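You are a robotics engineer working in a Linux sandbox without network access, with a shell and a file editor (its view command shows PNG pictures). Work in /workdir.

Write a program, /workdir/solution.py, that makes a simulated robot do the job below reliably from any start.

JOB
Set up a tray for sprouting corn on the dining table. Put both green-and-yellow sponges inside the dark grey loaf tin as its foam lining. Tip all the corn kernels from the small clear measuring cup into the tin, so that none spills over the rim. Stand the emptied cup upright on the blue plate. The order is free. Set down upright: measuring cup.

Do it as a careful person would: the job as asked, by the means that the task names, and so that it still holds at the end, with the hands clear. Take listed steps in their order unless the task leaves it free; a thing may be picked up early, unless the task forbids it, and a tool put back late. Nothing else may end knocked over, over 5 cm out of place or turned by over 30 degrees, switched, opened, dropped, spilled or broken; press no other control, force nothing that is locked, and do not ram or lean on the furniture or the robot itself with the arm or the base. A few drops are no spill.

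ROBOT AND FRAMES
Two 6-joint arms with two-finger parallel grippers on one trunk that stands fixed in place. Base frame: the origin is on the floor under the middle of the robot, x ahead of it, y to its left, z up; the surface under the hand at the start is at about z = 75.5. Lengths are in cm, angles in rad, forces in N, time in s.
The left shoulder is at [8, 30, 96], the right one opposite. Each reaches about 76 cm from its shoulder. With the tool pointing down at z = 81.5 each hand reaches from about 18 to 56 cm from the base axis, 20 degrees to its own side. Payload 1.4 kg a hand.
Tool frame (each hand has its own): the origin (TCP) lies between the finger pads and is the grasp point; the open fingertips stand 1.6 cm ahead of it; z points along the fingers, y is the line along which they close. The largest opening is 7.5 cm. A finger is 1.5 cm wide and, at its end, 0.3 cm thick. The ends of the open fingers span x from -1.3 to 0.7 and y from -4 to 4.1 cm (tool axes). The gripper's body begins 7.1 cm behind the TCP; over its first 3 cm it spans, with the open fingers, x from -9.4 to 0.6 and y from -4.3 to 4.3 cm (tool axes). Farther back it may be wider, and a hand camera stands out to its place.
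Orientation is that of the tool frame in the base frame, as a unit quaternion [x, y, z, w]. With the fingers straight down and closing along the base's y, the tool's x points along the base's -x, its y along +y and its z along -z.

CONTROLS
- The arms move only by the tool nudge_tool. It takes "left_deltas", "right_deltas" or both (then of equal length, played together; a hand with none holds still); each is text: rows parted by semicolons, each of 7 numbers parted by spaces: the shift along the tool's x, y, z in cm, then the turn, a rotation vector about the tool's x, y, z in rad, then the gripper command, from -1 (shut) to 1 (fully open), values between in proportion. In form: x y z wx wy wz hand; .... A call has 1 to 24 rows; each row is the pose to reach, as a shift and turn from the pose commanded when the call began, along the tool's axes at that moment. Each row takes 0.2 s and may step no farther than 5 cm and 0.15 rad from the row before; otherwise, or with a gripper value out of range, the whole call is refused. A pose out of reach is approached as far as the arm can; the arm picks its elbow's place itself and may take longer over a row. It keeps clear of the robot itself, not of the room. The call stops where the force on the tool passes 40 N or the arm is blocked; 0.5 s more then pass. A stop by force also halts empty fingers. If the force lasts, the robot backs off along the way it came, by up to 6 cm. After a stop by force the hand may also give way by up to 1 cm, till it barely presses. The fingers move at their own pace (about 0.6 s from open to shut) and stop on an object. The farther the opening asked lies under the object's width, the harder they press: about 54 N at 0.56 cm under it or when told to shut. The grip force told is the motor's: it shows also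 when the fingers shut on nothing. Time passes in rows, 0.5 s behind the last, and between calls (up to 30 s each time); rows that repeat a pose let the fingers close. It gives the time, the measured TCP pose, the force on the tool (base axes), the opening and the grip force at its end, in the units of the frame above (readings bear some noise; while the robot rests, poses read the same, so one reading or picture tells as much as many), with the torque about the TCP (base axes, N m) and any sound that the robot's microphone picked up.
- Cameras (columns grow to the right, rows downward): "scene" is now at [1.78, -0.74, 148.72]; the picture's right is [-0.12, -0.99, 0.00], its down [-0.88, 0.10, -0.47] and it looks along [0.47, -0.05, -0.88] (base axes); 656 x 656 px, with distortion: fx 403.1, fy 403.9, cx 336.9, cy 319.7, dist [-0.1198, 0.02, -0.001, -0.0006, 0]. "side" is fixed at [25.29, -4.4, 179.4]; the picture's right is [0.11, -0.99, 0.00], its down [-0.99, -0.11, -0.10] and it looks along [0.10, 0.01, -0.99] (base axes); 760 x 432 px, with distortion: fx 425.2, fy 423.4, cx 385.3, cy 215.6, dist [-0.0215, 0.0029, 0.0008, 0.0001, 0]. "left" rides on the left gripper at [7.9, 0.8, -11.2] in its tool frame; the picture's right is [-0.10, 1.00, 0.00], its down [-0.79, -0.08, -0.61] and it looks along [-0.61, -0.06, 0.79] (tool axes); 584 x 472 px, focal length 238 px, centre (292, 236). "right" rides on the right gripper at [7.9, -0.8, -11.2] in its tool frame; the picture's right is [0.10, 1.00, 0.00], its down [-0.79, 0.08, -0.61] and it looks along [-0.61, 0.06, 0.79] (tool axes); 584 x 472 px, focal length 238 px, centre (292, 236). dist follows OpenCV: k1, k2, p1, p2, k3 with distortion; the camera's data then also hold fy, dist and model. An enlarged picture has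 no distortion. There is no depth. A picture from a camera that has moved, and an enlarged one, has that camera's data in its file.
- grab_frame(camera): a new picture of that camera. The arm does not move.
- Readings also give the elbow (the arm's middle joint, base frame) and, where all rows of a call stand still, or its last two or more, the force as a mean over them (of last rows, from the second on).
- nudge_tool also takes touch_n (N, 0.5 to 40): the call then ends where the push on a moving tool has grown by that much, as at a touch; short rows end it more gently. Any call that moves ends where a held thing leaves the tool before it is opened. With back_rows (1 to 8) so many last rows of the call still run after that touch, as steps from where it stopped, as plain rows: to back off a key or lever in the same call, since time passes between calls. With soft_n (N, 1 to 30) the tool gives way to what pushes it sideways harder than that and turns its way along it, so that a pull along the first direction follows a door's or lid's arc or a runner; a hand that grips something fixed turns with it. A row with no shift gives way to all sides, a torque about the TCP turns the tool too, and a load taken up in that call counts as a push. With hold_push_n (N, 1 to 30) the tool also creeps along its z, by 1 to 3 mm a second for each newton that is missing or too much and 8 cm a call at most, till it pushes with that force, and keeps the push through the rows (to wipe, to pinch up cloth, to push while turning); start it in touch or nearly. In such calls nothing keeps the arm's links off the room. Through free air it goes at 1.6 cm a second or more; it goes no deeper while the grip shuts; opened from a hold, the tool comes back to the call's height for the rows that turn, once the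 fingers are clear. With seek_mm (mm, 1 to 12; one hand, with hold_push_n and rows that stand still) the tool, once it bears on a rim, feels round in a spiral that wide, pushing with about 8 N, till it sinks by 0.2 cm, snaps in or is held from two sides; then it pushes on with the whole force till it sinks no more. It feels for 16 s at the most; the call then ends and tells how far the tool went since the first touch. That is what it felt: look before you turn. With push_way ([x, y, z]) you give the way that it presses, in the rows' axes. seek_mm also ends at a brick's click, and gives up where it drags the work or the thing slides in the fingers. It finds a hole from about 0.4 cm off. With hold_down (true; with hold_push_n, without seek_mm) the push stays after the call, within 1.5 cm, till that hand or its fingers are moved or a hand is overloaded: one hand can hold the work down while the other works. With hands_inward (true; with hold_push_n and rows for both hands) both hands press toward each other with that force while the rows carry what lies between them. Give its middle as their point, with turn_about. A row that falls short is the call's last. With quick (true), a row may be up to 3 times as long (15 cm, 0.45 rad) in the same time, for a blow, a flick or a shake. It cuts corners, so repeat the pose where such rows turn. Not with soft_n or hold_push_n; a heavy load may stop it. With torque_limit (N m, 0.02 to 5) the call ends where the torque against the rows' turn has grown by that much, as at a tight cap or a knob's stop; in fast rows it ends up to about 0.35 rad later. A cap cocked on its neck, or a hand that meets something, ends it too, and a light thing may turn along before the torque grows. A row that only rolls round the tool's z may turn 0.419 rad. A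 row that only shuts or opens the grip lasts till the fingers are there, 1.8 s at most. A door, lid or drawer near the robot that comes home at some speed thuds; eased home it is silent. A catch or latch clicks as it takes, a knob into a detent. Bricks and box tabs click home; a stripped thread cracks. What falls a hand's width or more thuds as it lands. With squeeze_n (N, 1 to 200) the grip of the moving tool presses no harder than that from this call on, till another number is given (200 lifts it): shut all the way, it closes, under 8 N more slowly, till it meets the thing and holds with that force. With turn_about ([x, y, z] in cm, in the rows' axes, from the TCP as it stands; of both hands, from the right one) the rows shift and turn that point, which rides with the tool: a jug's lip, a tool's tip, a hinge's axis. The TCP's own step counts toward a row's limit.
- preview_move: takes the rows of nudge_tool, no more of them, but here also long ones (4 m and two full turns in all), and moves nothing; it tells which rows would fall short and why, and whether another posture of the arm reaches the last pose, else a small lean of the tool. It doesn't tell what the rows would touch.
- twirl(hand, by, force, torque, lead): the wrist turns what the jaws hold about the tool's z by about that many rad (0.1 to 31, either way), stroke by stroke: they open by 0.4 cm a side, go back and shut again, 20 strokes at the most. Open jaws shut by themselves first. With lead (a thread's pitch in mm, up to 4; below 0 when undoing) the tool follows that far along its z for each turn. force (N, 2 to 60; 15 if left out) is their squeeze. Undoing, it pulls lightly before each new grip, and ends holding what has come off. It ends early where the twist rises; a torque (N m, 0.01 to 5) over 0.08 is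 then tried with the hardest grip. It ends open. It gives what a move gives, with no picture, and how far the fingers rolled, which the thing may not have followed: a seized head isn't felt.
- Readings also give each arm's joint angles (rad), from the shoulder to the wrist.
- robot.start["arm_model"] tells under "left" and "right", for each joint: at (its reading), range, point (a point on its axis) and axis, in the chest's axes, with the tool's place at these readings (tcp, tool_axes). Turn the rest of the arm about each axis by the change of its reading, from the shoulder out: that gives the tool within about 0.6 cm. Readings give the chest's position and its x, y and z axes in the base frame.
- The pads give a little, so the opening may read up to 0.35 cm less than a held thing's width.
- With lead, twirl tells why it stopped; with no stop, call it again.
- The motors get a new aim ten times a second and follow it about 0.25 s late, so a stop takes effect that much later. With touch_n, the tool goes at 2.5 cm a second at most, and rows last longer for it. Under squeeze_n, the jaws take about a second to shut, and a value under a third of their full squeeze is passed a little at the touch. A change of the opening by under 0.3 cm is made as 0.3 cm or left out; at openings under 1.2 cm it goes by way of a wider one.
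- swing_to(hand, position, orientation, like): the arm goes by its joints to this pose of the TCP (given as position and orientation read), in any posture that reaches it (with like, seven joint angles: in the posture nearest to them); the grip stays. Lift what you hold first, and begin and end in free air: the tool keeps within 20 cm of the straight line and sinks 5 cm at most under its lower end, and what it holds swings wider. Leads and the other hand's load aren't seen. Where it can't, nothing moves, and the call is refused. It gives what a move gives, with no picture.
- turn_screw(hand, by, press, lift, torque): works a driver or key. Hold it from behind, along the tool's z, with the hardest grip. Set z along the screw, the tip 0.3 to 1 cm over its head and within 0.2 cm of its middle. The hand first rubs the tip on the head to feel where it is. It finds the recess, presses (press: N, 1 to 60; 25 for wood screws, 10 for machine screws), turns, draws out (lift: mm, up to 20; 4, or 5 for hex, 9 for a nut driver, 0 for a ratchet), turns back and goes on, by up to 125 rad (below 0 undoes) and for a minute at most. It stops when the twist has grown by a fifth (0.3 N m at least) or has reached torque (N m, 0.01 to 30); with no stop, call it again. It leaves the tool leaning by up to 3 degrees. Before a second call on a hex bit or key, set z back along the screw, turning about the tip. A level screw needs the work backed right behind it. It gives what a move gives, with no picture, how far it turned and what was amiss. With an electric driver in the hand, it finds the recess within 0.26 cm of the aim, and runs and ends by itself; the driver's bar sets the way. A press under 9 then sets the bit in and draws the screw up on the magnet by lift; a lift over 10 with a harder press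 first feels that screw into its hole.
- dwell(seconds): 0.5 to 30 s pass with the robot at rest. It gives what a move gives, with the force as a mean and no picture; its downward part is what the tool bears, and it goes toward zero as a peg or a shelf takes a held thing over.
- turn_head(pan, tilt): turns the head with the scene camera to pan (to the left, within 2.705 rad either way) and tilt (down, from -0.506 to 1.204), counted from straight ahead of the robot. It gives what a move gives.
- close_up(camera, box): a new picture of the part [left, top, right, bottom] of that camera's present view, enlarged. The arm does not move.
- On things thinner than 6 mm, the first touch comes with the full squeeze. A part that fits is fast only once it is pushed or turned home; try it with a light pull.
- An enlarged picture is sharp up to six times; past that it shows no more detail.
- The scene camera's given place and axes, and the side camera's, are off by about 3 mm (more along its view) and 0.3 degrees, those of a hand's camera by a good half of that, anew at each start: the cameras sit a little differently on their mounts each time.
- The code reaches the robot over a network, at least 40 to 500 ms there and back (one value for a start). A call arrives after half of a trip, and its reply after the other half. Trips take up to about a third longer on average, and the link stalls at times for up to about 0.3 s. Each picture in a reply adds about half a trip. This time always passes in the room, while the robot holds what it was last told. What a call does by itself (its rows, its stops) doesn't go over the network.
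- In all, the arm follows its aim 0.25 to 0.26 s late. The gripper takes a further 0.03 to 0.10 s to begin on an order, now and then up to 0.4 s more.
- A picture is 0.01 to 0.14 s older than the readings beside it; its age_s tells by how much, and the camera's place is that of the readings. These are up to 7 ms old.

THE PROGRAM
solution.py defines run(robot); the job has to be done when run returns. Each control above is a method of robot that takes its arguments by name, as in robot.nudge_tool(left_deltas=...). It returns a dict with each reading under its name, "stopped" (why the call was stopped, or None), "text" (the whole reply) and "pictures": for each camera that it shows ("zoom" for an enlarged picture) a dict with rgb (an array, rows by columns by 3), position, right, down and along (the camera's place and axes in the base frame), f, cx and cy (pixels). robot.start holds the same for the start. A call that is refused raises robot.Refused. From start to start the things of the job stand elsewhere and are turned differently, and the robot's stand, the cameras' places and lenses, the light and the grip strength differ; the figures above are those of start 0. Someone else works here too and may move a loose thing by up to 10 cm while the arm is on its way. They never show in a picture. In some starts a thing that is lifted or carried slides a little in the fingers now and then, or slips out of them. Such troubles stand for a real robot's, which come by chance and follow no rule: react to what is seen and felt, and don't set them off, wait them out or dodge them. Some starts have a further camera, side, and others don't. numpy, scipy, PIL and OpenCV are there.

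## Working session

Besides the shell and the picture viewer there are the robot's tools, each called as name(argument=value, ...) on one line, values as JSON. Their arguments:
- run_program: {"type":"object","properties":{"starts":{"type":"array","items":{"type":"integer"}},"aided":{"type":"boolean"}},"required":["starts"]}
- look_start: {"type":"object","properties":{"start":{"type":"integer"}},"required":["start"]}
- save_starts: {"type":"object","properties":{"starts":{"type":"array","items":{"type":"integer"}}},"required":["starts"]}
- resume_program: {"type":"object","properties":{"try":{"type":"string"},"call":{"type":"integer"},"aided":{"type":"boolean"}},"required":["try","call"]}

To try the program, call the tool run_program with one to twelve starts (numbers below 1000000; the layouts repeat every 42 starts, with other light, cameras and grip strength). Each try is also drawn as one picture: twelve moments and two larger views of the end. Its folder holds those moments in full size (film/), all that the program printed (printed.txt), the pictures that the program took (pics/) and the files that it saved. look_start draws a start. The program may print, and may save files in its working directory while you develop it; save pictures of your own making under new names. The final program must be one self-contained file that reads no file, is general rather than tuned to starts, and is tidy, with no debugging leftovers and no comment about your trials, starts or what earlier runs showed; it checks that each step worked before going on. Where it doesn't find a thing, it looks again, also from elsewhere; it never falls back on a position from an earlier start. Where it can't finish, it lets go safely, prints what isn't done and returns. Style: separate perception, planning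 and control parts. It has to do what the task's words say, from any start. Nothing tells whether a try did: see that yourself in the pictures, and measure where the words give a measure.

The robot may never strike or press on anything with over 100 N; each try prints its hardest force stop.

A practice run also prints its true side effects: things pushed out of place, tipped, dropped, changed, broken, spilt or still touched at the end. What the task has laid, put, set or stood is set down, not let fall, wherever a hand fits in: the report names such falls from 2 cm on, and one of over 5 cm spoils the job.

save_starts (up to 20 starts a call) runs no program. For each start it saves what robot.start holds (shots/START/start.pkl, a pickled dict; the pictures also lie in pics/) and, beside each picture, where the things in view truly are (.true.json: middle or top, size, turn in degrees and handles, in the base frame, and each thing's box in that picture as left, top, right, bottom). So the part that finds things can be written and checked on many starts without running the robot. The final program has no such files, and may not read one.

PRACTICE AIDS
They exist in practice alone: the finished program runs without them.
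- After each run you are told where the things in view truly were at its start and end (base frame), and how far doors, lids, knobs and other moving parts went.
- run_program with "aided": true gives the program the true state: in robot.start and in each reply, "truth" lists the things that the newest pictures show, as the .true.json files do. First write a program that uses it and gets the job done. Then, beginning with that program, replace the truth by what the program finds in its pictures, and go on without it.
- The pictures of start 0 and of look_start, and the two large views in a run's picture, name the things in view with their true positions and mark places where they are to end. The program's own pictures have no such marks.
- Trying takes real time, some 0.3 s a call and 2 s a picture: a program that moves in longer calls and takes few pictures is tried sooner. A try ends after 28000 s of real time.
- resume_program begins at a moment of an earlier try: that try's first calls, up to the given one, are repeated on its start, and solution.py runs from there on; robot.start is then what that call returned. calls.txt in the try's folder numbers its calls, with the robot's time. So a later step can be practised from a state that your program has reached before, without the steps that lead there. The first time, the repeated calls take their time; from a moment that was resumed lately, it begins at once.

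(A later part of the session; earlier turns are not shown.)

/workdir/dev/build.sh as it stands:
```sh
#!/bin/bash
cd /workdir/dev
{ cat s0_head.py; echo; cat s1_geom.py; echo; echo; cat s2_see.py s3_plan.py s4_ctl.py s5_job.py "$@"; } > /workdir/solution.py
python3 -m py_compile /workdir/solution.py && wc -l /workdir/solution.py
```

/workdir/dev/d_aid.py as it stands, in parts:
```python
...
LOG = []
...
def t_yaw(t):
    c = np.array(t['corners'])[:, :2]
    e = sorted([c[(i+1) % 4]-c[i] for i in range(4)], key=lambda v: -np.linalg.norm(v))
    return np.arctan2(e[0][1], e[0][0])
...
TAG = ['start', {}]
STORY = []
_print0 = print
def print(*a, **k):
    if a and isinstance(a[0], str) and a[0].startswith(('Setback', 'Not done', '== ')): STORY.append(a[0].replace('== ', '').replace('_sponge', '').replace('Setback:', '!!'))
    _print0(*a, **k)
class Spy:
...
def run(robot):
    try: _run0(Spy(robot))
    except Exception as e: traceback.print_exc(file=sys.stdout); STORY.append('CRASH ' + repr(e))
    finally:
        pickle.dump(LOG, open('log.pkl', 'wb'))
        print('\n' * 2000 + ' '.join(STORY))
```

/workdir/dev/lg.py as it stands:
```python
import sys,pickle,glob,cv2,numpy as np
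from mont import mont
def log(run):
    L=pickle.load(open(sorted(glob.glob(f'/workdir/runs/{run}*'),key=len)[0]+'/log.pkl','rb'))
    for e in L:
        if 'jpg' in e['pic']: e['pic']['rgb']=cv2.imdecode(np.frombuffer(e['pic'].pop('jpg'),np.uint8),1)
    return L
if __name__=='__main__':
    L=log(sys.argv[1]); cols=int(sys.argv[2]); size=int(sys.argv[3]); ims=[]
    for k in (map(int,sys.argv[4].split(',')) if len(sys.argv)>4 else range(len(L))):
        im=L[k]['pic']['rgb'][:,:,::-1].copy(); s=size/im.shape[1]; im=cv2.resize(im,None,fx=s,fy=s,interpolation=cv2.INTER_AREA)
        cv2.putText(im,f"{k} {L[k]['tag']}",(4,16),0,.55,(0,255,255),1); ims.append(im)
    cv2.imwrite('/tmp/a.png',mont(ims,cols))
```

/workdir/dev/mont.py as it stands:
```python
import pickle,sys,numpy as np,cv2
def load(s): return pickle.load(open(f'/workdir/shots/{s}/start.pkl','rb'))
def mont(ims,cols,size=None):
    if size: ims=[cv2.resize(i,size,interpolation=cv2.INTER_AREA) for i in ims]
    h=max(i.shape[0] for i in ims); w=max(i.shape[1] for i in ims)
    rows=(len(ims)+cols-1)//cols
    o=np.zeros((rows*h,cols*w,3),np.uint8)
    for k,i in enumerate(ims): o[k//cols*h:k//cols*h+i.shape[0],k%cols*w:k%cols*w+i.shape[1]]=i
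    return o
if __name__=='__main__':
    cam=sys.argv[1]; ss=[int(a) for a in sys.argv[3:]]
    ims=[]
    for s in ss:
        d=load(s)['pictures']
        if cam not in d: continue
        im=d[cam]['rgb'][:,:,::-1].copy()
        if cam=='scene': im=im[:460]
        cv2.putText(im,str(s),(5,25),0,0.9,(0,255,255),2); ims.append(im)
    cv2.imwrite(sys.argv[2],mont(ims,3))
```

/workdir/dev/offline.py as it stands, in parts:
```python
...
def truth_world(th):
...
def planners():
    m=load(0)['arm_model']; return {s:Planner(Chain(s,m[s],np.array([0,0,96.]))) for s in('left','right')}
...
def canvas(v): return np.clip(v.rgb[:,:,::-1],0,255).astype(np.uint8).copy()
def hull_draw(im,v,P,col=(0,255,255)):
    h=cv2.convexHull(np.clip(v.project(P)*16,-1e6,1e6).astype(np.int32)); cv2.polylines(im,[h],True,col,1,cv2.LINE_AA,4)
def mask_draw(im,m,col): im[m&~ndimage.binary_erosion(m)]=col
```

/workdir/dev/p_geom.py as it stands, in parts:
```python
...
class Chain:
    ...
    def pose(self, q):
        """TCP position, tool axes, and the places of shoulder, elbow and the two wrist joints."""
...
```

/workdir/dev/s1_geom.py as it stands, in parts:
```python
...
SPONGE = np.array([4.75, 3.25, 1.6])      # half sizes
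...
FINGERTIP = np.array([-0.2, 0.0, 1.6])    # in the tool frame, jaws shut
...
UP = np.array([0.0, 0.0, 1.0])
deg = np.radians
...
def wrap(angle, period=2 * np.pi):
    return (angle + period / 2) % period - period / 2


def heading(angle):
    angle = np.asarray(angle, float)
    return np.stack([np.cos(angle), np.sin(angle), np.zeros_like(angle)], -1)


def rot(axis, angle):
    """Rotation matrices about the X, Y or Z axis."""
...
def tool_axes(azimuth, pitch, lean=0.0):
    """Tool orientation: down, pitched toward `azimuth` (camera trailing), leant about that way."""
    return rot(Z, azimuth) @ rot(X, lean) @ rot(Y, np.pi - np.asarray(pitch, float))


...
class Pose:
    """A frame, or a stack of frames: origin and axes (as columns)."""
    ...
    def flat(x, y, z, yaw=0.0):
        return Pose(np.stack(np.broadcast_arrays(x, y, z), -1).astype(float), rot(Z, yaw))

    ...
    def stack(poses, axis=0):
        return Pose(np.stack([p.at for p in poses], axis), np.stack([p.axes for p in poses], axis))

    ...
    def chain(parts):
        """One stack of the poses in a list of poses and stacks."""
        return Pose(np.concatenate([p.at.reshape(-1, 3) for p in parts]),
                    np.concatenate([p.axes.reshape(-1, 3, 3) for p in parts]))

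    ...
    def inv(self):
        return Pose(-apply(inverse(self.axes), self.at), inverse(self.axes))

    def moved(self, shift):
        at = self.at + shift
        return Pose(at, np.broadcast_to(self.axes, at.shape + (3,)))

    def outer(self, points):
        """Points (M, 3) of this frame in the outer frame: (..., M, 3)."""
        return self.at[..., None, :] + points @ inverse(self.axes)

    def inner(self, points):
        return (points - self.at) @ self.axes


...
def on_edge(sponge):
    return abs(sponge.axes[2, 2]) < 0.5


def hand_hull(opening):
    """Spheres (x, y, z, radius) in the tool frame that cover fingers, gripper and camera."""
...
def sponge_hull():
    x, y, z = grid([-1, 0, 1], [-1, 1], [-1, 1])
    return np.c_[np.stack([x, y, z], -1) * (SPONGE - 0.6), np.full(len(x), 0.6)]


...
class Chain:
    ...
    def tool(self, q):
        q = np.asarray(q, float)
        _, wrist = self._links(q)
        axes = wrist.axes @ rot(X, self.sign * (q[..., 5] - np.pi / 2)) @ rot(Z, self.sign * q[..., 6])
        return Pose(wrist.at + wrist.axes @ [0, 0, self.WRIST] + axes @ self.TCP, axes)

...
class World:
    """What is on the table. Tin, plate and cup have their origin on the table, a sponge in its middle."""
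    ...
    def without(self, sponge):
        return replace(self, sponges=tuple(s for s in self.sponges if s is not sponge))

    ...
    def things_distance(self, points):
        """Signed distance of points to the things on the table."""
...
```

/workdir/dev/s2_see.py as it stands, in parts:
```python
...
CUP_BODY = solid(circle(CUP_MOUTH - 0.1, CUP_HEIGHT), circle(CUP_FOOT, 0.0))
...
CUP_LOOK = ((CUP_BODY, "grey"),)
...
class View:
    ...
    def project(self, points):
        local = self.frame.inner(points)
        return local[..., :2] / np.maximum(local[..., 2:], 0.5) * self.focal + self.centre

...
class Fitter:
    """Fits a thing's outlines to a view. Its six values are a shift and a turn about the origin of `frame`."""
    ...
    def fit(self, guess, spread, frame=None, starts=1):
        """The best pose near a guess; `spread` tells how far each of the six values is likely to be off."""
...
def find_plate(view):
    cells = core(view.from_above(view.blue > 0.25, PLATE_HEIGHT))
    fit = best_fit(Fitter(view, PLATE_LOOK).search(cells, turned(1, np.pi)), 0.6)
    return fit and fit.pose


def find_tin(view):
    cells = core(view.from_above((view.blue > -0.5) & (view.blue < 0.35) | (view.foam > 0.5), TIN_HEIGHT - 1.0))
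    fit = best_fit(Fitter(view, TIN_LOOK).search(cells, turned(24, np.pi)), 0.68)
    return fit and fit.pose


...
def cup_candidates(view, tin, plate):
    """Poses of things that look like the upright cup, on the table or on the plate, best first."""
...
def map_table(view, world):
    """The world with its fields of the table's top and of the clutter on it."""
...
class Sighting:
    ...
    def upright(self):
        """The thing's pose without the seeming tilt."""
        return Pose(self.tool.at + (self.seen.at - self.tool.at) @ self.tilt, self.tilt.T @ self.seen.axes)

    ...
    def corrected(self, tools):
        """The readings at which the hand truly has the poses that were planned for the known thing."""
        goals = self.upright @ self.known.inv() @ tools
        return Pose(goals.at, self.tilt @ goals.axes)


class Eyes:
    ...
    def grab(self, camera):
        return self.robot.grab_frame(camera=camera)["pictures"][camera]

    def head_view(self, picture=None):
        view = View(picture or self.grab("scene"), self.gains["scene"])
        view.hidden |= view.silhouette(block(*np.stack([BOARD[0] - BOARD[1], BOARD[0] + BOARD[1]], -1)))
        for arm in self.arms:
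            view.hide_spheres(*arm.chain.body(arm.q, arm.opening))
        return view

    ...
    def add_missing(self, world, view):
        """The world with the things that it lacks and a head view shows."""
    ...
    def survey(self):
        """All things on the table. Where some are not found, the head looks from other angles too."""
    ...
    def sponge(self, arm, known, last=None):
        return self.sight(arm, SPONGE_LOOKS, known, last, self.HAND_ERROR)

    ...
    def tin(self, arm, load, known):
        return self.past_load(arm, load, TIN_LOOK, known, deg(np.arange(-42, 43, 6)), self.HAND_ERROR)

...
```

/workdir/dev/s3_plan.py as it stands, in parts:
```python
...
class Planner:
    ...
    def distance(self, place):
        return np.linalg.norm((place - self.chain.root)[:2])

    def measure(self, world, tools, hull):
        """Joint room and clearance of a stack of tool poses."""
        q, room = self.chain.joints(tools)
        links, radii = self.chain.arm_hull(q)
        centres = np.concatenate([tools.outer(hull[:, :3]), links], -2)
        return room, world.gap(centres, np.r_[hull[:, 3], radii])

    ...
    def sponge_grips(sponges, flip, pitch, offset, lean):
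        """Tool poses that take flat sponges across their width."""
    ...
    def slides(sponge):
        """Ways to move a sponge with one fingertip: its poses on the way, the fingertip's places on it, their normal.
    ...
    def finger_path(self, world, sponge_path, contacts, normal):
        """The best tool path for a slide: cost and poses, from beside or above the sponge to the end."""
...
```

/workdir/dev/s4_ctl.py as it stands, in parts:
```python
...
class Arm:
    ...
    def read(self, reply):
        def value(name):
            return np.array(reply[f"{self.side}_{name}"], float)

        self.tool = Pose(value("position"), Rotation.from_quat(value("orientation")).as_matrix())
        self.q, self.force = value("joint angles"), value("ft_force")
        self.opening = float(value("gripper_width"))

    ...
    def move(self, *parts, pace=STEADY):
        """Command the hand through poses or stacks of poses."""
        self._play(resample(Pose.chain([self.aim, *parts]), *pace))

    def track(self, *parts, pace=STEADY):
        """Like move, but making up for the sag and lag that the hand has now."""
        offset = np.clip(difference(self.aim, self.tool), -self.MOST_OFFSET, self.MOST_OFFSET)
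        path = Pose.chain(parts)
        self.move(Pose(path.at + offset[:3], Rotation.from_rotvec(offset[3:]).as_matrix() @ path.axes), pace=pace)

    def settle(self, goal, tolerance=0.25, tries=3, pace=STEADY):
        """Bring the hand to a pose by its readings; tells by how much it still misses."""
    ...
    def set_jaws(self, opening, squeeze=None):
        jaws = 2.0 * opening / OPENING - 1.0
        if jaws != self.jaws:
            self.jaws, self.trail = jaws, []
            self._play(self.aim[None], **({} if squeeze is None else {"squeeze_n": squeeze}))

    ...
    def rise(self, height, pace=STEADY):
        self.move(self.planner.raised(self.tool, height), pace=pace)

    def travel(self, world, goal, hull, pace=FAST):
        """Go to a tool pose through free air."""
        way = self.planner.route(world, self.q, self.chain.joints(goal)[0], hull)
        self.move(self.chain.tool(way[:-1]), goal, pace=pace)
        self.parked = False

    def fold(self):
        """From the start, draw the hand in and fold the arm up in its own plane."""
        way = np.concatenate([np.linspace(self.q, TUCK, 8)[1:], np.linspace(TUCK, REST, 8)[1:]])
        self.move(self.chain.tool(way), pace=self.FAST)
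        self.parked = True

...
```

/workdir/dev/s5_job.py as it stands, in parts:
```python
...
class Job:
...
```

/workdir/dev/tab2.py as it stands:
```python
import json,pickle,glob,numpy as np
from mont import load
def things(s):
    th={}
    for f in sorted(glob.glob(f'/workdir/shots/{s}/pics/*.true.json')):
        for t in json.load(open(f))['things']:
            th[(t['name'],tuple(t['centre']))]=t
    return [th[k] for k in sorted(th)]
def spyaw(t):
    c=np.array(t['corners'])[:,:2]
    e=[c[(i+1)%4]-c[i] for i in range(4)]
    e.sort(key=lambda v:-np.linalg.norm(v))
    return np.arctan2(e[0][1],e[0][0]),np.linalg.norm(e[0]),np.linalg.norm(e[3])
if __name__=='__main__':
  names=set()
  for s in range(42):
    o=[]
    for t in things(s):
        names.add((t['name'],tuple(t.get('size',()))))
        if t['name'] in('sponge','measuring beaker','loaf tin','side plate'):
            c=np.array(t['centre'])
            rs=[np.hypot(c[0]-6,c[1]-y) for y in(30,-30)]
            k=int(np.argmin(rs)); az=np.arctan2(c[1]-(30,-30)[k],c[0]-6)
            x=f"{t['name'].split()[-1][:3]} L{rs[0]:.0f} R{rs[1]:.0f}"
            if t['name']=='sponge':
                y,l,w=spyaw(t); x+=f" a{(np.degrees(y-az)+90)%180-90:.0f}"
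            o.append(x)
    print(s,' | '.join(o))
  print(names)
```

```bash
cd /workdir/dev; python3 - <<'EOF'
s=open('d_aid.py').read()
s=s.replace("""        print('\\n' * 2000 + ' '.join(STORY))""","""        OUT.close(); _print0(' '.join(w for i, w in enumerate(STORY) if STORY[max(i-2, 0):i].count(w) == 0 or w == 'slide'))""")
s=s.replace("    _print0(*a, **k)","    _print0(*a, file=OUT)")
s=s.replace("STORY = []","STORY = []\nOUT = open('log.txt', 'w')")
s=s.replace("traceback.print_exc(file=sys.stdout)","traceback.print_exc(file=OUT)")
open('d_aid.py','w').write(s)
EOF
cat > pr.sh <<'EOF'
#!/bin/bash
d=$(ls -d /workdir/runs/$1* | awk '{print length, $0}' | sort -n | head -1 | cut -d' ' -f2)
f=$d/log.txt; [ -f $f ] || f=$d/printed.txt
cat $f | grep -v '^$' | sed "s/'//g; s/measuring beaker/cup/; s/loaf tin/tin/; s/side plate/plate/; s/sponge,/sp/g; s/  */ /g; s/\[ /[/g; s/ \]/]/g; s/ up\[0. 0. 1.\]//g" | cut -c1-${2:-230}
EOF
./pr.sh 012_start12 | awk '/== slide/{f=1} f{print; n++} n>22{exit}'; echo; ./pr.sh 012_start0 | awk '/== slide/{f=1} f{print; n++} /== take_sp/&&f{exit}'
```

```text
== slide_sponge ([75.76 14.66 77.1] yaw87, Slide above=True from [77.01 18.84 79.6] to [64.02 19.44 79.6] end [62.77 15.26 77.1] yaw87)
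 t57.0 left n1 at[27.6 44.52 133.14] off[0.14 -0.16 0.06] [0.1 -0.1 -0.3] F[0.3 -0.2 1.] w0.0 gf33.0 room0.64
 t64.9 left n32 at[76.74 18.93 85.81] off[-0.27 0.09 0.21] [0.1 0.1 0.1] F[-11.8 1.4 0.9] w0.0 gf32.9 room0.29
 shot 15 left sponge [(sp [53.8, -8.4, 78.1], 79.7, -45), (tin, [57.3, -5.0, 79.0], 0, -135.0), (sp [77.1, 15.2, 77.1], 78.7, 87), (cup, [48.1, -21.4, 79.3], 0, 84.0), (plate, [30.3, -15.5, 76.6], 0, 57.0)]
 fits [(0.94, 0.68), (0.59, 0.68)]
 -> sponge (0.2s) seen [77.19 14.86 78.05] yaw88 up[-0.03 0. 1.] upright [76.98 14.89 78.03] shift [1.22 0.22 0.93] moved False
 t66.6 left n2 at[78.08 18.85 81.9] off[-0.35 -0.14 0.08] [0.2 0.5 -0.1] F[-3.5 0. -0.7] w0.0 gf33.2 room0.13
 shot 16 left sponge [(sp [53.8, -8.4, 78.1], 79.7, -45), (tin, [57.3, -5.0, 79.0], 0, -135.0), (sp [77.1, 15.2, 77.1], 78.7, 87), (cup, [48.1, -21.4, 79.3], 0, 84.0), (plate, [30.3, -15.5, 76.6], 0, 57.0)]
 fits [(0.83, 0.36), (0.39, 0.47)]
 -> sponge (0.2s) seen [77.06 14.92 77.94] yaw87 up[-0.01 0. 1.] upright [77.01 14.94 77.94] shift [1.25 0.28 0.84] moved False
 t68.8 left n4 at[79.08 18.96 80.46] off[0.43 -0.28 1.9] [-0.2 -2.1 0.2] F[-12.4 1. 3.4] w0.0 gf32.9 room0.04
 t72.4 left n14 at[65.47 20.27 77.75] off[-0.2 0.3 -0.81] [0.5 1. -0.1] F[5.8 0.7 -2.8] w0.0 gf32.8 room0.32
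 t73.8 left n3 at[65.29 20.36 83.25] off[-0.18 0.09 -1.] [0. 0.7 0.1] F[2.6 -0.1 -2.8] w0.0 gf33.8 room0.31
 t81.5 left n31 at[27.88 44.76 132.94] off[0.42 0.08 -0.14] [0.2 0.1 -0.6] F[0.4 -0.5 -2.4] w0.0 gf33.4 room0.64
 shot 17 scene survey [(sp [53.8, -8.4, 78.1], 79.7, -45), (tin, [57.3, -5.0, 79.0], 0, -135.0), (sp [67.2, 15.4, 78.8], 82.0, -161), (cup, [48.1, -21.4, 79.3], 0, 84.0), (plate, [30.3, -15.5, 76.6], 0, 57.0)]
 shot 18 zoom survey 
 -> survey (1.2s) tin [56.43 -5.39 75.5] yaw45 | plate [29.37 -15.91 75.5] yaw0 | cup [47.13 -21.77 75.5] yaw1 corn True | sp [66.55 14.83 78.75] yaw21 up[0.36 -0.93 0.] | sp [53.27 -9.06 77.86] yaw135 up[-0.02 -0.05 1.]
Setback: a sponge is out of reach.
== let_go ()
 shot 19 scene survey [(sp [53.8, -8.4, 78.1], 79.7, -45), (tin, [57.3, -5.0, 79.0], 0, -135.0), (sp [67.2, 15.4, 78.8], 82.0, -161), (cup, [48.1, -21.4, 79.3], 0, 84.0), (plate, [30.3, -15.5, 76.6], 0, 57.0)]
 shot 20 zoom survey 
 -> survey (1.3s) tin [56.39 -5.4 75.5] yaw45 | plate [29.36 -15.91 75.5] yaw-0 | cup [47.12 -21.77 75.5] yaw1 corn True | sp [66.59 14.84 78.75] yaw21 up[0.36 -0.93 0.] | sp [53.28 -9.08 77.85] yaw135 up[-0.02 -0.05 1.]
Setback: a sponge is out of reach.

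== slide_sponge ([74.07 10.14 77.1] yaw59, Slide above=True from [74.56 8.78 79.6] to [65.53 18.12 79.6] end [65.03 19.49 77.1] yaw59)
 t66.9 left n1 at[27.18 44.61 132.93] off[-0.26 -0.08 -0.15] [0.1 0.2 0.2] F[-0.4 1.1 2.5] w0.0 gf40.8 room0.64
 t74.3 left n28 at[74.49 8.59 85.66] off[-0.07 -0.19 0.06] [0.2 0.3 -0.1] F[-1.7 0.8 1.6] w0.0 gf40.7 room0.33
 shot 16 left sponge [(sp [54.1, -8.1, 78.1], 79.9, -45), (tin, [57.3, -4.9, 79.0], 0, -135.0), (sp [73.5, 9.7, 77.1], 78.7, 58), (cup, [49.4, -22.0, 79.3], 0, 39.0), (plate, [29.1, -14.3, 76.6], 0, 34.0)]
 fits [(1.0, 1.0), (0.61, 1.0)]
 -> sponge (0.2s) seen [73.53 9.12 77.4] yaw59 up[0.01 0.03 1.] upright [73.57 9.41 77.42] shift [-0.5 -0.73 0.32] moved False
 t76.5 left n2 at[74.44 8.15 82.33] off[0.29 -0.08 0.97] [0.1 -0.6 0.] F[-11.6 3.7 3.9] w0.0 gf40.7 room0.31
 t77.5 left n1 at[74.07 8.19 81.44] off[0.29 0.07 0.99] [0.3 -0.6 0.] F[-7.8 4.1 2.7] w0.0 gf40.6 room0.31
 shot 17 left sponge [(sp [54.1, -8.1, 78.1], 79.9, -45), (tin, [57.3, -4.9, 79.0], 0, -135.0), (sp [73.5, 9.7, 77.1], 78.7, 58), (cup, [49.4, -22.0, 79.3], 0, 39.0), (plate, [29.1, -14.3, 76.6], 0, 34.0)]
 fits [(0.82, 0.64), (0.57, 0.6)]
 -> sponge (0.2s) seen [73.46 8.98 77.26] yaw59 up[-0.01 0.02 1.] upright [73.44 9.08 77.28] shift [-0.63 -1.06 0.18] moved False
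 t80.1 left n4 at[74.63 7.68 79.69] off[0.98 0.03 2.7] [-1.1 -3.1 0.3] F[-6.4 2.9 4.5] w0.0 gf40.9 room0.32
 t83.8 left n14 at[66.03 15.94 79.39] off[1.42 -1.06 2.4] [-2.1 -4.9 -0.5] F[5.3 -2.5 -0.5] w0.0 gf40.4 room0.40
 t85.5 left n4 at[65.76 15.94 84.74] off[-0.27 0. -1.15] [0.4 0.9 -0.] F[1.7 -0.4 -1.7] w0.0 gf40.7 room0.39
 t92.5 left n26 at[27.54 44.64 133.37] off[0.1 -0.05 0.29] [-0.2 -0.2 0.3] F[1.1 0.7 2.5] w0.0 gf41.1 room0.64
 shot 18 scene survey [(sp [54.1, -8.1, 78.1], 79.9, -45), (tin, [57.3, -4.9, 79.0], 0, -135.0), (sp [64.9, 17.3, 77.1], 78.7, 54), (cup, [49.4, -22.0, 79.3], 0, 39.0), (plate, [29.1, -14.3, 76.6], 0, 34.0)]
 shot 19 zoom survey 
 -> survey (1.1s) tin [58.01 -4.71 75.5] yaw45 | plate [29.27 -14.04 75.5] yaw0 | cup [49.92 -21.86 75.5] yaw-0 corn True | sp [65.34 17.7 77.1] yaw56 | sp [55.22 -8.12 77.86] yaw135 up[-0.05 -0.06 1.]
== slide_sponge ([65.34 17.7 77.1] yaw56, Slide above=True from [64.61 15.88 79.95] to [57.63 16.37 79.95] end [58.36 18.19 77.1] yaw56)
 t104.4 left n22 at[64.55 15.92 86.17] off[-0.06 0.04 0.22] [0.4 -0. -0.2] F[-8.1 1.5 0.2] w0.0 gf40.2 room0.37
 shot 20 left sponge [(sp [54.1, -8.1, 78.1], 79.9, -45), (tin, [57.3, -4.9, 79.0], 0, -135.0), (sp [64.9, 17.3, 77.1], 78.7, 54), (cup, [49.4, -22.0, 79.3], 0, 39.0), (plate, [29.1, -14.3, 76.6], 0, 34.0)]
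 fits [(1.0, 1.0), (0.47, 1.0)]
 -> sponge (0.2s) seen [64.57 16.92 77.27] yaw55 up[0.03 0.02 1.] upright [64.86 17.12 77.31] shift [-0.48 -0.57 0.21] moved False
 t106.8 left n2 at[64.43 15.48 82.16] off[0.28 0.19 0.72] [0.5 -0.6 -0.1] F[-2.4 -0.6 0.5] w0.0 gf40.6 room0.47
 t107.9 left n1 at[64.11 15.3 81.32] off[0.29 0.17 0.38] [0.6 -0.5 -0.2] F[9. -1.2 -0.4] w0.0 gf40.2 room0.50
 shot 21 left sponge [(sp [54.1, -8.1, 78.1], 79.9, -45), (tin, [57.3, -4.9, 79.0], 0, -135.0), (sp [64.9, 17.3, 77.1], 78.7, 54), (cup, [49.4, -22.0, 79.3], 0, 39.0), (plate, [29.1, -14.3, 76.6], 0, 34.0)]
 fits [(0.96, 0.76), (0.52, 0.72)]
 -> sponge (0.2s) seen [64.53 16.93 77.12] yaw55 up[0.03 0.02 1.] upright [64.64 17.03 77.18] shift [-0.7 -0.66 0.08] moved False
 t110.3 left n4 at[64.28 15.06 79.68] off[0.7 -0.01 1.83] [-0.1 -1.8 -0.2] F[2.3 -0.1 3.3] w0.0 gf41.2 room0.63
 t112.9 left n8 at[58.88 15.55 79.71] off[2.27 -0.16 1.86] [-1.3 -5.2 0.1] F[10.5 -0.9 0.3] w0.0 gf41.4 room1.03
 t114.6 left n4 at[58.59 15.84 85.34] off[-0.29 0.29 -0.87] [0.1 0.9 0.4] F[-5.9 -0.1 -2.5] w0.0 gf40.7 room1.02
 t119.7 left n21 at[27.64 44.3 133.19] off[0.2 -0.39 0.11] [0.1 -0.4 -0.2] F[1.3 -0.1 3.8] w0.0 gf41.2 room0.64
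 shot 22 scene survey [(sp [54.1, -8.1, 78.1], 79.9, -45), (tin, [57.3, -4.9, 79.0], 0, -135.0), (sp [59.8, 16.8, 77.1], 78.7, -156), (cup, [49.4, -22.0, 79.3], 0, 39.0), (plate, [29.1, -14.3, 76.6], 0, 34.0)]
 shot 23 zoom survey 
 -> survey (1.2s) tin [57.99 -4.71 75.5] yaw45 | plate [29.27 -14.04 75.5] yaw-0 | cup [49.92 -21.86 75.5] yaw-0 corn True | sp [60.2 17.18 77.1] yaw26 | sp [55.2 -8.12 77.85] yaw135 up[-0.06 -0.06 1.]
== take_sponge ([60.2 17.18 77.1] yaw26, [60.2 17.18 78.26] yaw-154 up[0.64 0.31 -0.71])
```

```bash
cd /workdir/dev; cat > t22.py <<'EOF'
from offline import *
PL=planners()
print([p.chain.root for p in PL.values()])
rows=[]
for s in range(42):
    w=truth_world(things(s)); o=[]
    for sp in sorted(w.sponges,key=lambda s:min(p.distance(s.at) for p in PL.values())):
        side=min(PL,key=lambda k:PL[k].distance(sp.at)); p=PL[side]
        b=np.arctan2(*(sp.at-p.chain.root)[1::-1]); loc=w.tin.inv()@sp
        g=(w.without(sp).things_distance(sp.outer(sponge_hull()[:,:3]))-0.6).min()
        o.append(f"{side[0]} d{p.distance(sp.at):.0f} rel{np.degrees(wrap(sp.yaw-b,np.pi)):4.0f} gap{g:4.1f} ({sp.at[0]:.0f},{sp.at[1]:.0f})")
    rows.append((max(min(p.distance(x.at) for p in PL.values()) for x in w.sponges),f"{s:2d} tin({w.tin.at[0]:.0f},{w.tin.at[1]:.0f},{np.degrees(w.tin.yaw):.0f}) "+' | '.join(o)))
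for d,r in sorted(rows): 
    if d>52: print(r)
p=PL['left']; w=World()
# max reach of a fingertip on a sponge's top
for roll in (0,45,60,85,105,130):
    out=[]
    for pitch in (45,50,55,58,62,66,70,75):
        best=0
        for sw in (-20,-10,0,10,20):
            r=np.arange(50,80,0.25); ax=tool_axes(deg(sw),deg(pitch))@rot(Z,deg(roll))
            tips=p.chain.root*[1,1,0]+np.c_[r,0*r,0*r+78.5]
            T=Pose(tips-ax@FINGERTIP,np.repeat(ax[None],len(r),0))
            room,gap=p.measure(w,T,hand_hull(0.))
            ok=(room>0.06)&(gap>0.6)
            if ok.any(): best=max(best,r[ok].max())
        out.append(f"{pitch}:{best:.1f}")
    print('roll',roll,out)
for pitch in (30,35,40,45,50):
    r=np.arange(40,80,0.25); sp=Pose.flat(p.chain.root[0]+r,p.chain.root[1]+0*r,77.1,0*r)
    T=p.sponge_grips(sp,0*r,0*r+deg(pitch),0*r-3,0*r); room,gap=p.measure(w,T,hand_hull(7.5)); print(pitch,r[room>0.06].max(),gap[0])
EOF
python3 t22.py
```

```text
[array([ 6., 30., 96.]), array([  6., -30.,  96.])]
16 tin(44,37,-90) l d23 rel -31 gap 4.2 (28,34) | l d52 rel -48 gap 3.7 (48,61)
11 tin(44,42,-90) l d25 rel  28 gap 6.7 (26,45) | l d53 rel   1 gap 3.3 (48,62)
29 tin(51,39,-82) l d26 rel   7 gap 3.5 (32,27) | l d53 rel  11 gap 3.5 (50,59)
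37 tin(45,38,-90) l d20 rel  81 gap 2.8 (26,28) | l d54 rel -76 gap 4.0 (52,58)
30 tin(51,38,-93) l d27 rel  49 gap 9.2 (32,39) | l d54 rel  54 gap 6.1 (48,64)
35 tin(46,44,-78) l d27 rel  34 gap 4.4 (31,41) | l d55 rel  60 gap 3.2 (46,68)
 7 tin(44,37,-90) l d22 rel  78 gap 3.5 (28,29) | l d55 rel -86 gap 3.4 (53,58)
14 tin(46,44,-87) l d21 rel -72 gap 4.5 (27,33) | l d55 rel -52 gap 4.7 (49,65)
32 tin(49,37,-90) l d28 rel -62 gap 4.4 (34,31) | l d55 rel  18 gap 4.5 (53,59)
13 tin(44,37,-90) l d27 rel  52 gap 3.2 (31,40) | l d56 rel  80 gap 1.1 (54,60)
41 tin(48,36,85) l d25 rel  84 gap 3.0 (30,29) | l d58 rel  50 gap 4.2 (58,57)
31 tin(46,35,-80) l d22 rel  30 gap 5.0 (28,29) | l d59 rel -77 gap 2.2 (57,59)
20 tin(44,37,-90) l d23 rel   1 gap 4.4 (28,37) | l d59 rel -43 gap 1.9 (56,61)
22 tin(54,38,-94) l d31 rel   2 gap 7.1 (35,40) | l d59 rel -65 gap 3.1 (58,58)
 4 tin(48,36,-99) l d22 rel -36 gap 3.8 (28,29) | l d60 rel  -2 gap 5.3 (58,59)
19 tin(49,37,-90) l d28 rel -51 gap 3.4 (34,30) | l d60 rel  29 gap 3.2 (59,58)
39 tin(49,37,-90) l d27 rel  36 gap 3.6 (32,25) | l d62 rel   6 gap 1.5 (60,60)
 9 tin(49,37,-90) l d26 rel  17 gap 6.2 (31,33) | l d62 rel  29 gap 2.2 (61,60)
36 tin(57,-24,-180) r d51 rel  37 gap 5.7 (52,-7) | r d65 rel  -5 gap 2.8 (70,-38)
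15 tin(55,-2,-141) l d39 rel  88 gap 1.9 (35,3) | l d65 rel  13 gap 3.6 (69,14)
38 tin(57,-5,-135) l d48 rel -41 gap 4.7 (50,10) | l d67 rel -42 gap 2.3 (70,9)
 8 tin(57,-5,-135) l d48 rel   3 gap 2.1 (44,1) | l d69 rel -25 gap 7.4 (73,12)
26 tin(63,2,-141) l d40 rel -61 gap 8.4 (40,10) | l d69 rel -47 gap 2.6 (74,19)
17 tin(61,-5,52) l d49 rel  71 gap 5.3 (47,3) | l d70 rel  81 gap 4.9 (74,13)
10 tin(57,-5,-135) l d49 rel -38 gap 2.6 (49,6) | l d70 rel -83 gap 4.3 (73,10)
 6 tin(57,2,-135) l d43 rel -73 gap 3.5 (43,8) | l d70 rel  64 gap 6.6 (76,22)
25 tin(57,-24,-180) r d57 rel -89 gap 6.4 (58,-6) | r d70 rel  79 gap 6.0 (76,-37)
 0 tin(57,-5,-135) l d44 rel -58 gap 6.4 (42,5) | l d70 rel  75 gap 4.7 (74,10)
 5 tin(57,-24,-180) r d57 rel -84 gap 5.3 (58,-7) | r d72 rel  -6 gap 4.1 (78,-29)
27 tin(57,-8,44) l d52 rel -17 gap 3.3 (52,6) | l d72 rel  33 gap 4.7 (76,16)
23 tin(57,-5,-135) l d48 rel -54 gap 3.7 (49,8) | l d72 rel -24 gap 4.5 (76,12)
34 tin(57,-24,-180) r d50 rel -35 gap 3.4 (52,-11) | r d72 rel  77 gap 4.3 (78,-36)
21 tin(57,-5,-135) r d47 rel -85 gap 3.6 (42,-0) | l d72 rel -36 gap 3.3 (74,5)
28 tin(57,-5,-135) l d44 rel -56 gap 6.3 (42,5) | l d72 rel -12 gap 3.0 (74,6)
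33 tin(56,-5,-137) l d48 rel -40 gap 4.0 (49,9) | l d72 rel  54 gap 4.0 (75,8)
12 tin(57,-5,-135) l d46 rel -11 gap 5.0 (46,6) | l d73 rel -81 gap 4.5 (77,15)
 1 tin(57,-5,-135) l d45 rel -52 gap 5.1 (42,3) | l d73 rel  37 gap 4.5 (78,17)
 3 tin(63,-10,-139) r d46 rel  -2 gap 2.4 (44,-4) | l d73 rel -49 gap 3.9 (75,7)
24 tin(57,-24,-180) r d58 rel  13 gap 4.0 (60,-9) | r d73 rel -50 gap 2.1 (79,-33)
18 tin(67,-3,-134) l d46 rel  -2 gap10.4 (46,6) | l d75 rel  76 gap 3.6 (80,17)
40 tin(61,-8,-135) r d48 rel -70 gap 4.7 (45,-2) | l d76 rel  61 gap 3.8 (78,4)
roll 0 ['45:68.2', '50:70.0', '55:71.8', '58:0.0', '62:0.0', '66:0.0', '70:0.0', '75:0.0']
roll 45 ['45:69.5', '50:71.2', '55:72.8', '58:73.5', '62:74.8', '66:75.5', '70:0.0', '75:0.0']
roll 60 ['45:70.2', '50:72.0', '55:73.2', '58:74.2', '62:75.0', '66:75.8', '70:76.5', '75:0.0']
roll 85 ['45:71.5', '50:73.0', '55:74.5', '58:75.0', '62:75.8', '66:76.5', '70:77.0', '75:77.2']
roll 105 ['45:72.5', '50:74.0', '55:75.0', '58:75.8', '62:76.2', '66:0.0', '70:0.0', '75:0.0']
roll 130 ['45:70.2', '50:71.5', '55:0.0', '58:0.0', '62:0.0', '66:0.0', '70:0.0', '75:0.0']
30 64.0 1.2549038105676544
35 66.25 1.2589092720959911
40 68.25 1.2613248079208148
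45 70.0 1.2621320343559574
50 71.75 1.2613248079208148
```

```bash
cd /workdir/dev; cat > d_drag.py <<'EOF'


def true_sponge(near):
    th = [t for t in LOG[-1]['truth'] if t['name'] == 'sponge']
    t = min(th, key=lambda t: np.linalg.norm(np.array(t['centre'])[:2] - near[:2]))
    c = t['centre']
    if c[2] > 78: return Pose(np.array(c, float), rot(Z, t_yaw(t)) @ rot(X, np.pi / 2))
    return Pose.flat(c[0], c[1], c[2], t_yaw(t))

def experiment(robot):
    job = Job(robot); arm = job.arms['left']
    for a in job.arms.values(): a.fold()
    job.survey()
    sp = true_sponge(np.array([80., 20, 0])); world = replace(job.world, sponges=(sp,)); hub = np.array([60., 33, 77.1])
    rng = np.random.default_rng(int(sp.at[0] * 10))
    arm.set_jaws(0.0)
    first = True
    for n in range(26):
        if on_edge(sp):
            side = -1 if (hub - sp.at) @ sp.axes[:, 2] < 0 else 1
            way = side * sp.axes[:, 2]
            start = sp.at + 2.0 * UP - 3.6 * way; end = start + 7.0 * way; kind = 'topple'; opening = 0.0; press = 0; b = c = 0
            pitch, roll = 35, 0
        else:
            to_hub = np.arctan2(*(hub - sp.at)[1::-1])
            rel = rng.choice([0, 45, 90, 90]) * rng.choice([-1, 1])
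            ang = min((sp.yaw + deg(rel) + k * np.pi for k in (0, 1)), key=lambda a: abs(wrap(a - to_hub)))
            if n < 2: ang = to_hub
            way = heading(ang); lateral = np.cross(UP, way)
            b = rng.choice([-0.5, 0.3, 1.2]) if n > 1 else 1.2
            c = rng.choice([0, 0, 1.0, -1.0]) if n > 1 else 0
            opening = rng.choice([0.0, 0.0, 3.0]) if n > 1 else 0.0
            press = rng.choice([0.9, 1.8]) if n > 1 else 1.8
            pitch, roll = (50, 0) if opening else [(50, 0), (62, 85), (62, -85)][rng.integers(3) if n > 1 else 1]
            start = sp.at + SPONGE[2] * UP - b * way + c * lateral; end = start + 7.0 * way; kind = 'drag'
        bearing = np.arctan2(*(sp.at - arm.chain.root)[1::-1])
        axes = tool_axes(bearing, deg(pitch)) @ rot(Z, deg(roll))
        T = lambda p: Pose(p - axes @ FINGERTIP, axes)
        arm.set_jaws(opening)
        arm.travel(world, T(start + 6 * UP), hand_hull(opening))
        seen = job.eyes.sponge(arm, sp)
        if seen is None: break
        arm.settle(seen.corrected(T(start + (1.5 if kind == 'drag' else 5) * UP)), 0.3, 2)
        seen = job.eyes.sponge(arm, sp, seen) or seen
        if kind == 'drag':
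            arm.track(seen.corrected(T(start - press * UP)), pace=arm.SLOW)
        else:
            arm.settle(seen.corrected(T(start)), 0.4, 2)
        tip0 = (sp @ seen.upright.inv()).outer(arm.tool.outer(FINGERTIP[None]))[0]; f0 = arm.force
        arm.move(arm.aim.moved(end - start), pace=arm.SLOW)
        tip1 = (sp @ seen.upright.inv()).outer(arm.tool.outer(FINGERTIP[None]))[0]
        arm.rise(7.0)
        job.eyes.grab('left'); new = true_sponge(sp.at)
        lateral = np.cross(UP, way); F = np.stack([way, lateral, UP])
        new = new if abs(wrap(new.yaw - sp.yaw)) < np.pi / 2 or on_edge(new) else new @ Pose.flat(0, 0, 0, np.pi)
        print(f'RES {kind} rel{np.degrees(wrap(np.arctan2(way[1], way[0]) - sp.yaw, np.pi)):4.0f} vs_arm{np.degrees(wrap(np.arctan2(way[1], way[0]) - bearing)):5.0f} open{opening:.0f} press{press} p{pitch} r{roll} b{b} c{c} tip0 {F @ (tip0 - sp.at)} tipmove {F @ (tip1 - tip0)} spmove {F @ (new.at - sp.at)} turn {np.degrees(wrap(new.yaw - sp.yaw, np.pi)):.0f} slip {new.inner(tip1)[:2] - sp.inner(tip0)[:2]}')
        sp = new; world = replace(world, sponges=(sp,))
_run0 = experiment
EOF
./build.sh d_aid.py d_drag.py
```

```text
1759 /workdir/solution.py
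```

run_program(starts=[6,26], aided=true)

```text
start 6: the program ran to its end; ended at 118 s after 74 calls; force stops 1, the hardest at 40 N; side effects: sponge was dropped, not set down; sponge was let fall 30 cm into its place; picture: runs/013_start6/film.png
truly, at the start (base frame, cm): sponge middle [42.8, 8.0, 77.1]; loaf tin middle [57.3, 2.1, 79.0], turned -135.0 degrees; sponge middle [75.8, 22.2, 77.1]; measuring beaker middle [52.2, -16.5, 79.3], turned -59.0 degrees; side plate middle [29.0, -6.6, 76.6], turned 53.0 degrees; salt shaker middle [59.3, -24.9, 81.5], turned -135.0 degrees; pepper shaker middle [62.9, -28.5, 81.5], turned -135.0 degrees; serving turntable middle [68.6, -19.1, 77.7], turned to -0.0 degrees (shut 0.0, open 360.0)
truly, at the end (base frame, cm): sponge middle [42.8, 8.0, 77.1]; loaf tin middle [57.3, 2.1, 79.0], turned -135.0 degrees; sponge middle [62.3, 37.0, 47.6]; measuring beaker middle [52.2, -16.5, 79.3], turned -59.0 degrees; side plate middle [29.0, -6.6, 76.6], turned 53.0 degrees; dining chair middle [57.5, 48.6, 51.7], turned 45.0 degrees; juice glass middle [88.4, 17.7, 80.0], turned -135.0 degrees
truly, parts that move: serving turntable turns from 0 (shut) to 360 (open) degrees: -0 at the start, -0 to -0 on the way, -0 at the end
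CRASH Setback('the left arm was stopped: stopped in row 6 (left hand): the force on the tool passed its limit at 40 N (the readings are from after the stop); the commanded pose is now the measured one')

start 26: the program ran to its end; ended at 215 s after 157 calls; force stops 1, the hardest at 40 N; side effects: sponge was dropped, not set down; sponge was let fall 26 cm into its place; picture: runs/013_start26/film.png
truly, at the start (base frame, cm): sponge middle [40.0, 9.7, 77.1]; loaf tin middle [63.0, 2.1, 79.0], turned -141.0 degrees; sponge middle [74.2, 18.9, 77.1]; measuring beaker middle [46.6, -20.7, 79.3], turned 7.0 degrees; side plate middle [26.6, -9.5, 76.6], turned 136.0 degrees; salt shaker middle [55.7, -28.5, 81.5], turned -135.0 degrees; pepper shaker middle [59.4, -32.1, 81.5], turned -135.0 degrees; serving turntable middle [65.1, -22.6, 77.7], turned to -0.0 degrees (shut 0.0, open 360.0)
truly, at the end (base frame, cm): sponge middle [40.0, 9.7, 77.1]; loaf tin middle [64.6, 1.3, 79.0], turned -147.0 degrees; sponge middle [65.0, 46.6, 49.3]; measuring beaker middle [46.6, -20.7, 79.3], turned 7.0 degrees; side plate middle [26.6, -9.5, 76.6], turned 136.0 degrees; dining chair middle [54.0, 45.0, 51.7], turned 45.0 degrees; juice glass middle [84.9, 14.1, 80.0], turned -135.0 degrees
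truly, parts that move: serving turntable turns from 0 (shut) to 360 (open) degrees: -0 at the start, -0 to -0 on the way, -0 at the end
CRASH Setback('the left arm was stopped: stopped in row 10 (left hand): the force on the tool passed its limit at 40 N (the readings are from after the stop); the commanded pose is now the measured one')
```

```bash
cd /workdir/dev; for r in 013_start6 013_start26; do ./pr.sh $r | grep "RES\|Error\|Setback"; echo; done
```

```text
RES drag rel 88 vs_arm 152 open0 press1.8 p62 r85 b1.2 c0 tip0 [-1.89 -0.43 1.47] tipmove [6.33 0.02 -0.08] spmove [6.22 -0.23 0.] turn -0 slip [0.23 -0.12]
RES drag rel 89 vs_arm 150 open0 press1.8 p62 r85 b1.2 c0 tip0 [-1.85 -0.43 1.43] tipmove [6.02 0.23 -0.07] spmove [5.3 0.13 0.] turn -2 slip [0.05 -0.73]
RES drag rel -90 vs_arm 147 open3 press0.9 p50 r0 b1.2 c1.0 tip0 [-1.69 0.76 2.1] tipmove [5.66 -0.2 -0.15] spmove [5.22 -0.17 0.] turn -1 slip [-0.06 -0.43]
RES drag rel 45 vs_arm 97 open3 press0.9 p50 r0 b-0.5 c-1.0 tip0 [0.51 -1.89 1.85] tipmove [6.26 -0.38 0.02] spmove [5.17 -1.24 0.] turn -3 slip [-0.14 -1.46]
RES drag rel -90 vs_arm -46 open0 press0.9 p62 r-85 b0.3 c-1.0 tip0 [-0.14 -0.66 1.46] tipmove [7.03 0.1 0.1] spmove [5.92 0.12 0.] turn 42 slip [0.5 0.41]
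RES drag rel 90 vs_arm 180 open0 press1.8 p50 r0 b1.2 c1.0 tip0 [-2.05 1.05 1.47] tipmove [5.68 -0.07 0.03] spmove [5.31 0.01 0.] turn -11 slip [-0.41 -0.21]
RES drag rel -90 vs_arm 169 open0 press0.9 p62 r85 b0.3 c0.0 tip0 [-0.73 -0.02 1.6] tipmove [6.65 -0.27 -0.17] spmove [0.12 -3.82 -29.5] turn -19 slip [5.23 -5.08]
 raise Setback(f"the {self.side} arm was stopped: {reply[stopped]}")
<run_path>.Setback: the left arm was stopped: stopped in row 6 (left hand): the force on the tool passed its limit at 40 N (the readings are from after the stop); the commanded pose is now the measured one

RES drag rel 12 vs_arm 144 open0 press1.8 p62 r85 b1.2 c0 tip0 [-3.16 -0.97 5.16] tipmove [8.18 0.1 -4.36] spmove [0.07 -1.2 0.] turn 16 slip [-7.87 -1.5]
RES drag rel -1 vs_arm 147 open0 press1.8 p62 r85 b1.2 c0 tip0 [-2.7 -0.63 4.02] tipmove [7.77 -0.41 -2.93] spmove [-0.14 0.01 0.] turn 2 slip [-7.86 0.76]
RES drag rel -90 vs_arm 60 open0 press1.8 p50 r0 b0.3 c0.0 tip0 [-0.08 -0.65 1.58] tipmove [2.24 -0.43 0.25] spmove [2.31 -0.34 0.] turn -4 slip [0.09 -0.02]
RES drag rel 45 vs_arm -171 open0 press0.9 p50 r0 b0.3 c-1.0 tip0 [0.09 -1.02 2.46] tipmove [6.32 -0.32 -0.34] spmove [5.85 -1.33 0.] turn 27 slip [0.25 -0.82]
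RES drag rel 0 vs_arm 170 open0 press0.9 p62 r85 b0.3 c-1.0 tip0 [-0.43 -0.91 1.46] tipmove [6.3 0.39 -0.03] spmove [5.71 0.41 0.] turn 2 slip [-0.56 0.02]
RES drag rel 0 vs_arm 172 open3 press0.9 p50 r0 b1.2 c1.0 tip0 [-1.7 0.86 2.07] tipmove [5.9 0.1 -0.05] spmove [5.46 0.04 0.] turn 0 slip [-0.44 -0.06]
RES drag rel -90 vs_arm 81 open0 press1.8 p62 r-85 b0.3 c0.0 tip0 [-0.2 -0.67 1.32] tipmove [6.38 -0.23 0.06] spmove [6.21 -1.32 0.] turn -3 slip [-1.09 0.15]
RES drag rel 45 vs_arm -152 open3 press0.9 p50 r0 b1.2 c0.0 tip0 [-1.57 0.36 1.85] tipmove [5.57 0.09 0.12] spmove [4.93 0.31 0.] turn 3 slip [-0.57 -0.34]
RES drag rel 0 vs_arm -11 open0 press1.8 p50 r0 b-0.5 c0.0 tip0 [1.44 0.15 1.34] tipmove [6.73 0.52 0.03] spmove [7.07 0.99 0.] turn -1 slip [-0.33 -0.45]
RES drag rel 0 vs_arm 168 open0 press1.8 p62 r85 b1.2 c0.0 tip0 [-1.57 -0.11 1.35] tipmove [6.27 0.36 0.05] spmove [5.72 0.21 0.] turn 0 slip [-0.55 -0.15]
RES drag rel 0 vs_arm 167 open3 press1.8 p50 r0 b1.2 c1.0 tip0 [-2.37 0.79 1.56] tipmove [5.45 0.01 0.23] spmove [4.9 -0.21 0.] turn -4 slip [-0.49 -0.08]
RES drag rel 45 vs_arm 27 open3 press1.8 p50 r0 b1.2 c0.0 tip0 [-0.27 -0.66 1.62] tipmove [6.59 -0.69 0.11] spmove [6.93 -1.59 0.] turn -3 slip [-0.85 0.36]
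RES drag rel -45 vs_arm 112 open0 press1.8 p62 r85 b1.2 c0.0 tip0 [-1.54 -0.36 1.18] tipmove [5.95 -0.36 0.1] spmove [4.63 -1.14 0.] turn -5 slip [-1.45 0.37]
RES drag rel 90 vs_arm -123 open0 press1.8 p62 r85 b1.2 c1.0 tip0 [-1.48 1.74 1.27] tipmove [5.95 -0.05 -0.02] spmove [5.1 0.09 0.] turn 1 slip [-0.13 -0.89]
RES drag rel -90 vs_arm 63 open3 press0.9 p50 r0 b0.3 c0.0 tip0 [0.03 -0.61 1.93] tipmove [6.29 -0.47 0.03] spmove [6.1 -1.23 0.] turn -4 slip [-0.78 0.18]
RES drag rel 0 vs_arm 144 open0 press1.8 p62 r85 b-0.5 c0.0 tip0 [0.06 -0.16 1.19] tipmove [7.65 0.61 -2.53] spmove [3.12 -9.61 -27.8] turn -84 slip [9.62 -5.71]
 raise Setback(f"the {self.side} arm was stopped: {reply[stopped]}")
<run_path>.Setback: the left arm was stopped: stopped in row 10 (left hand): the force on the tool passed its limit at 40 N (the readings are from after the stop); the commanded pose is now the measured one
```

```bash
cd /workdir/dev; cat > replay.py <<'EOF'
from offline import *
from lg import log
PL=planners()
class FakeArm:
    def __init__(s,side,d): s.side=side; s.tool=Pose(*d['tool']); s.q=d['q']; s.opening=d['opening']; s.chain=PL[side].chain; s.planner=PL[side]
class Replay(Eyes):
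    """Eyes that replay a log from entry k on; close-ups are cut out of the last scene picture when the log has none that fits."""
    def __init__(s,L,k):
        s.L,s.k=L,k; e=L[k]; s.gains=e['gains']; s.arms=[FakeArm(n,d) for n,d in e['arms'].items()]; s.head=(0,0); s.robot=s; s.arm={a.side:a for a in s.arms}
    def grab(s,camera):
        while s.L[s.k]['cam']!=camera: s.k+=1
        s.k+=1; return s.L[s.k-1]['pic']
    def turn_head(s,**k): pass
    def close_view(s,view,point,size=210):
        k=s.k
        while k<len(s.L) and s.L[k]['cam']=='zoom':
            v=s.head_view(s.L[k]['pic'])
            if (np.abs(v.project(point)-328)<250).all(): return v
            k+=1
        print('no zoom for',point); return view
def world_at(L,k):
    e=Replay(L,k); v=e.head_view(); return map_table(v,e.add_missing(World(),v))
EOF
cat > t23.py <<'EOF'
from replay import *
L=log('012_start12'); w=world_at(L,17); sp=w.sponges[0]; print(sp)
p=PL['left']; others=w.without(sp); hull=sponge_hull()
for path,contacts,normal in p.slides(sp):
    gaps = (others.things_distance(path.outer(hull[:, :3])) - hull[:, 3]).min(1)
    print(gaps,w.top(path.at),p.finger_path(others,path,contacts,normal)[0], path.outer(contacts)[0], path.axes[0]@normal)
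L=log('012_start1'); ks=[k for k,e in enumerate(L) if e['tag']=='survey']; print([(k,L[k]['cam']) for k in ks])
k=[k for k in ks if L[k]['cam']=='scene'][-3]; e=Replay(L,k); v=e.head_view(); tin=find_tin(v); plate=find_plate(v)
c=cup_candidates(v,tin,plate); print([x.at for x in c])
ims=[]
for x in c[:3]:
    z=e.close_view(v,x.at+3.75*UP); f=Fitter(z,CUP_LOOK).fit(x,[.3,.3,0,0,0,0]); print(f.pose.at,f.support,f.in_sight); im=canvas(z); hull_draw(im,z,f.pose.outer(CUP_BODY)); ims.append(im)
im=canvas(v); 
for x in c: hull_draw(im,v,x.outer(CUP_BODY))
mask_draw(im,v.hidden,(0,0,255))
cv2.imwrite('/tmp/a.png',mont([im]+ims[:1],2))
EOF
python3 t23.py
```

```text
Pose(at=array([66.55, 14.83, 78.75]), axes=array([[ 0.93, -0.  ,  0.36],
       [ 0.36,  0.  , -0.93],
       [ 0.  ,  1.  ,  0.  ]]))
[4.96 5.95 7.01 8.11 9.24] [16.28 14.87 14.14 12.73 12.04] inf [[65.73 12.8  80.75]
 [67.13 13.34 80.75]
 [68.53 13.88 80.75]] [ 0.36 -0.93  0.  ]
[4.96 4.07 3.31 2.75 2.24] [16.28 16.97 18.38 19.8  20.52] inf [[64.58 15.78 80.75]
 [65.98 16.32 80.75]
 [67.38 16.86 80.75]] [-0.36  0.93 -0.  ]
[(3, 'scene'), (4, 'zoom'), (13, 'scene'), (14, 'zoom'), (17, 'scene'), (18, 'zoom'), (29, 'scene'), (30, 'zoom'), (40, 'scene'), (41, 'zoom'), (42, 'zoom'), (43, 'zoom'), (44, 'scene'), (45, 'zoom'), (46, 'zoom'), (47, 'zoom'), (48, 'scene'), (49, 'zoom'), (50, 'zoom'), (51, 'zoom')]
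[array([ 27.12, -13.98,  76.1 ]), array([86.17, 10.03, 75.5 ]), array([110.46, -47.28,  75.5 ]), array([ 38.43, -48.36,  75.5 ]), array([ 23.93, -57.3 ,  75.5 ]), array([ 27.39, -58.55,  75.5 ]), array([ 23.06, -53.65,  75.5 ]), array([ 18.94, -28.71,  75.5 ])]
[ 27.13 -13.98  76.1 ] 0.7 1.0
[86.07 10.   75.5 ] 0.475 1.0
[110.57 -47.23  75.5 ] 0.375 1.0
```

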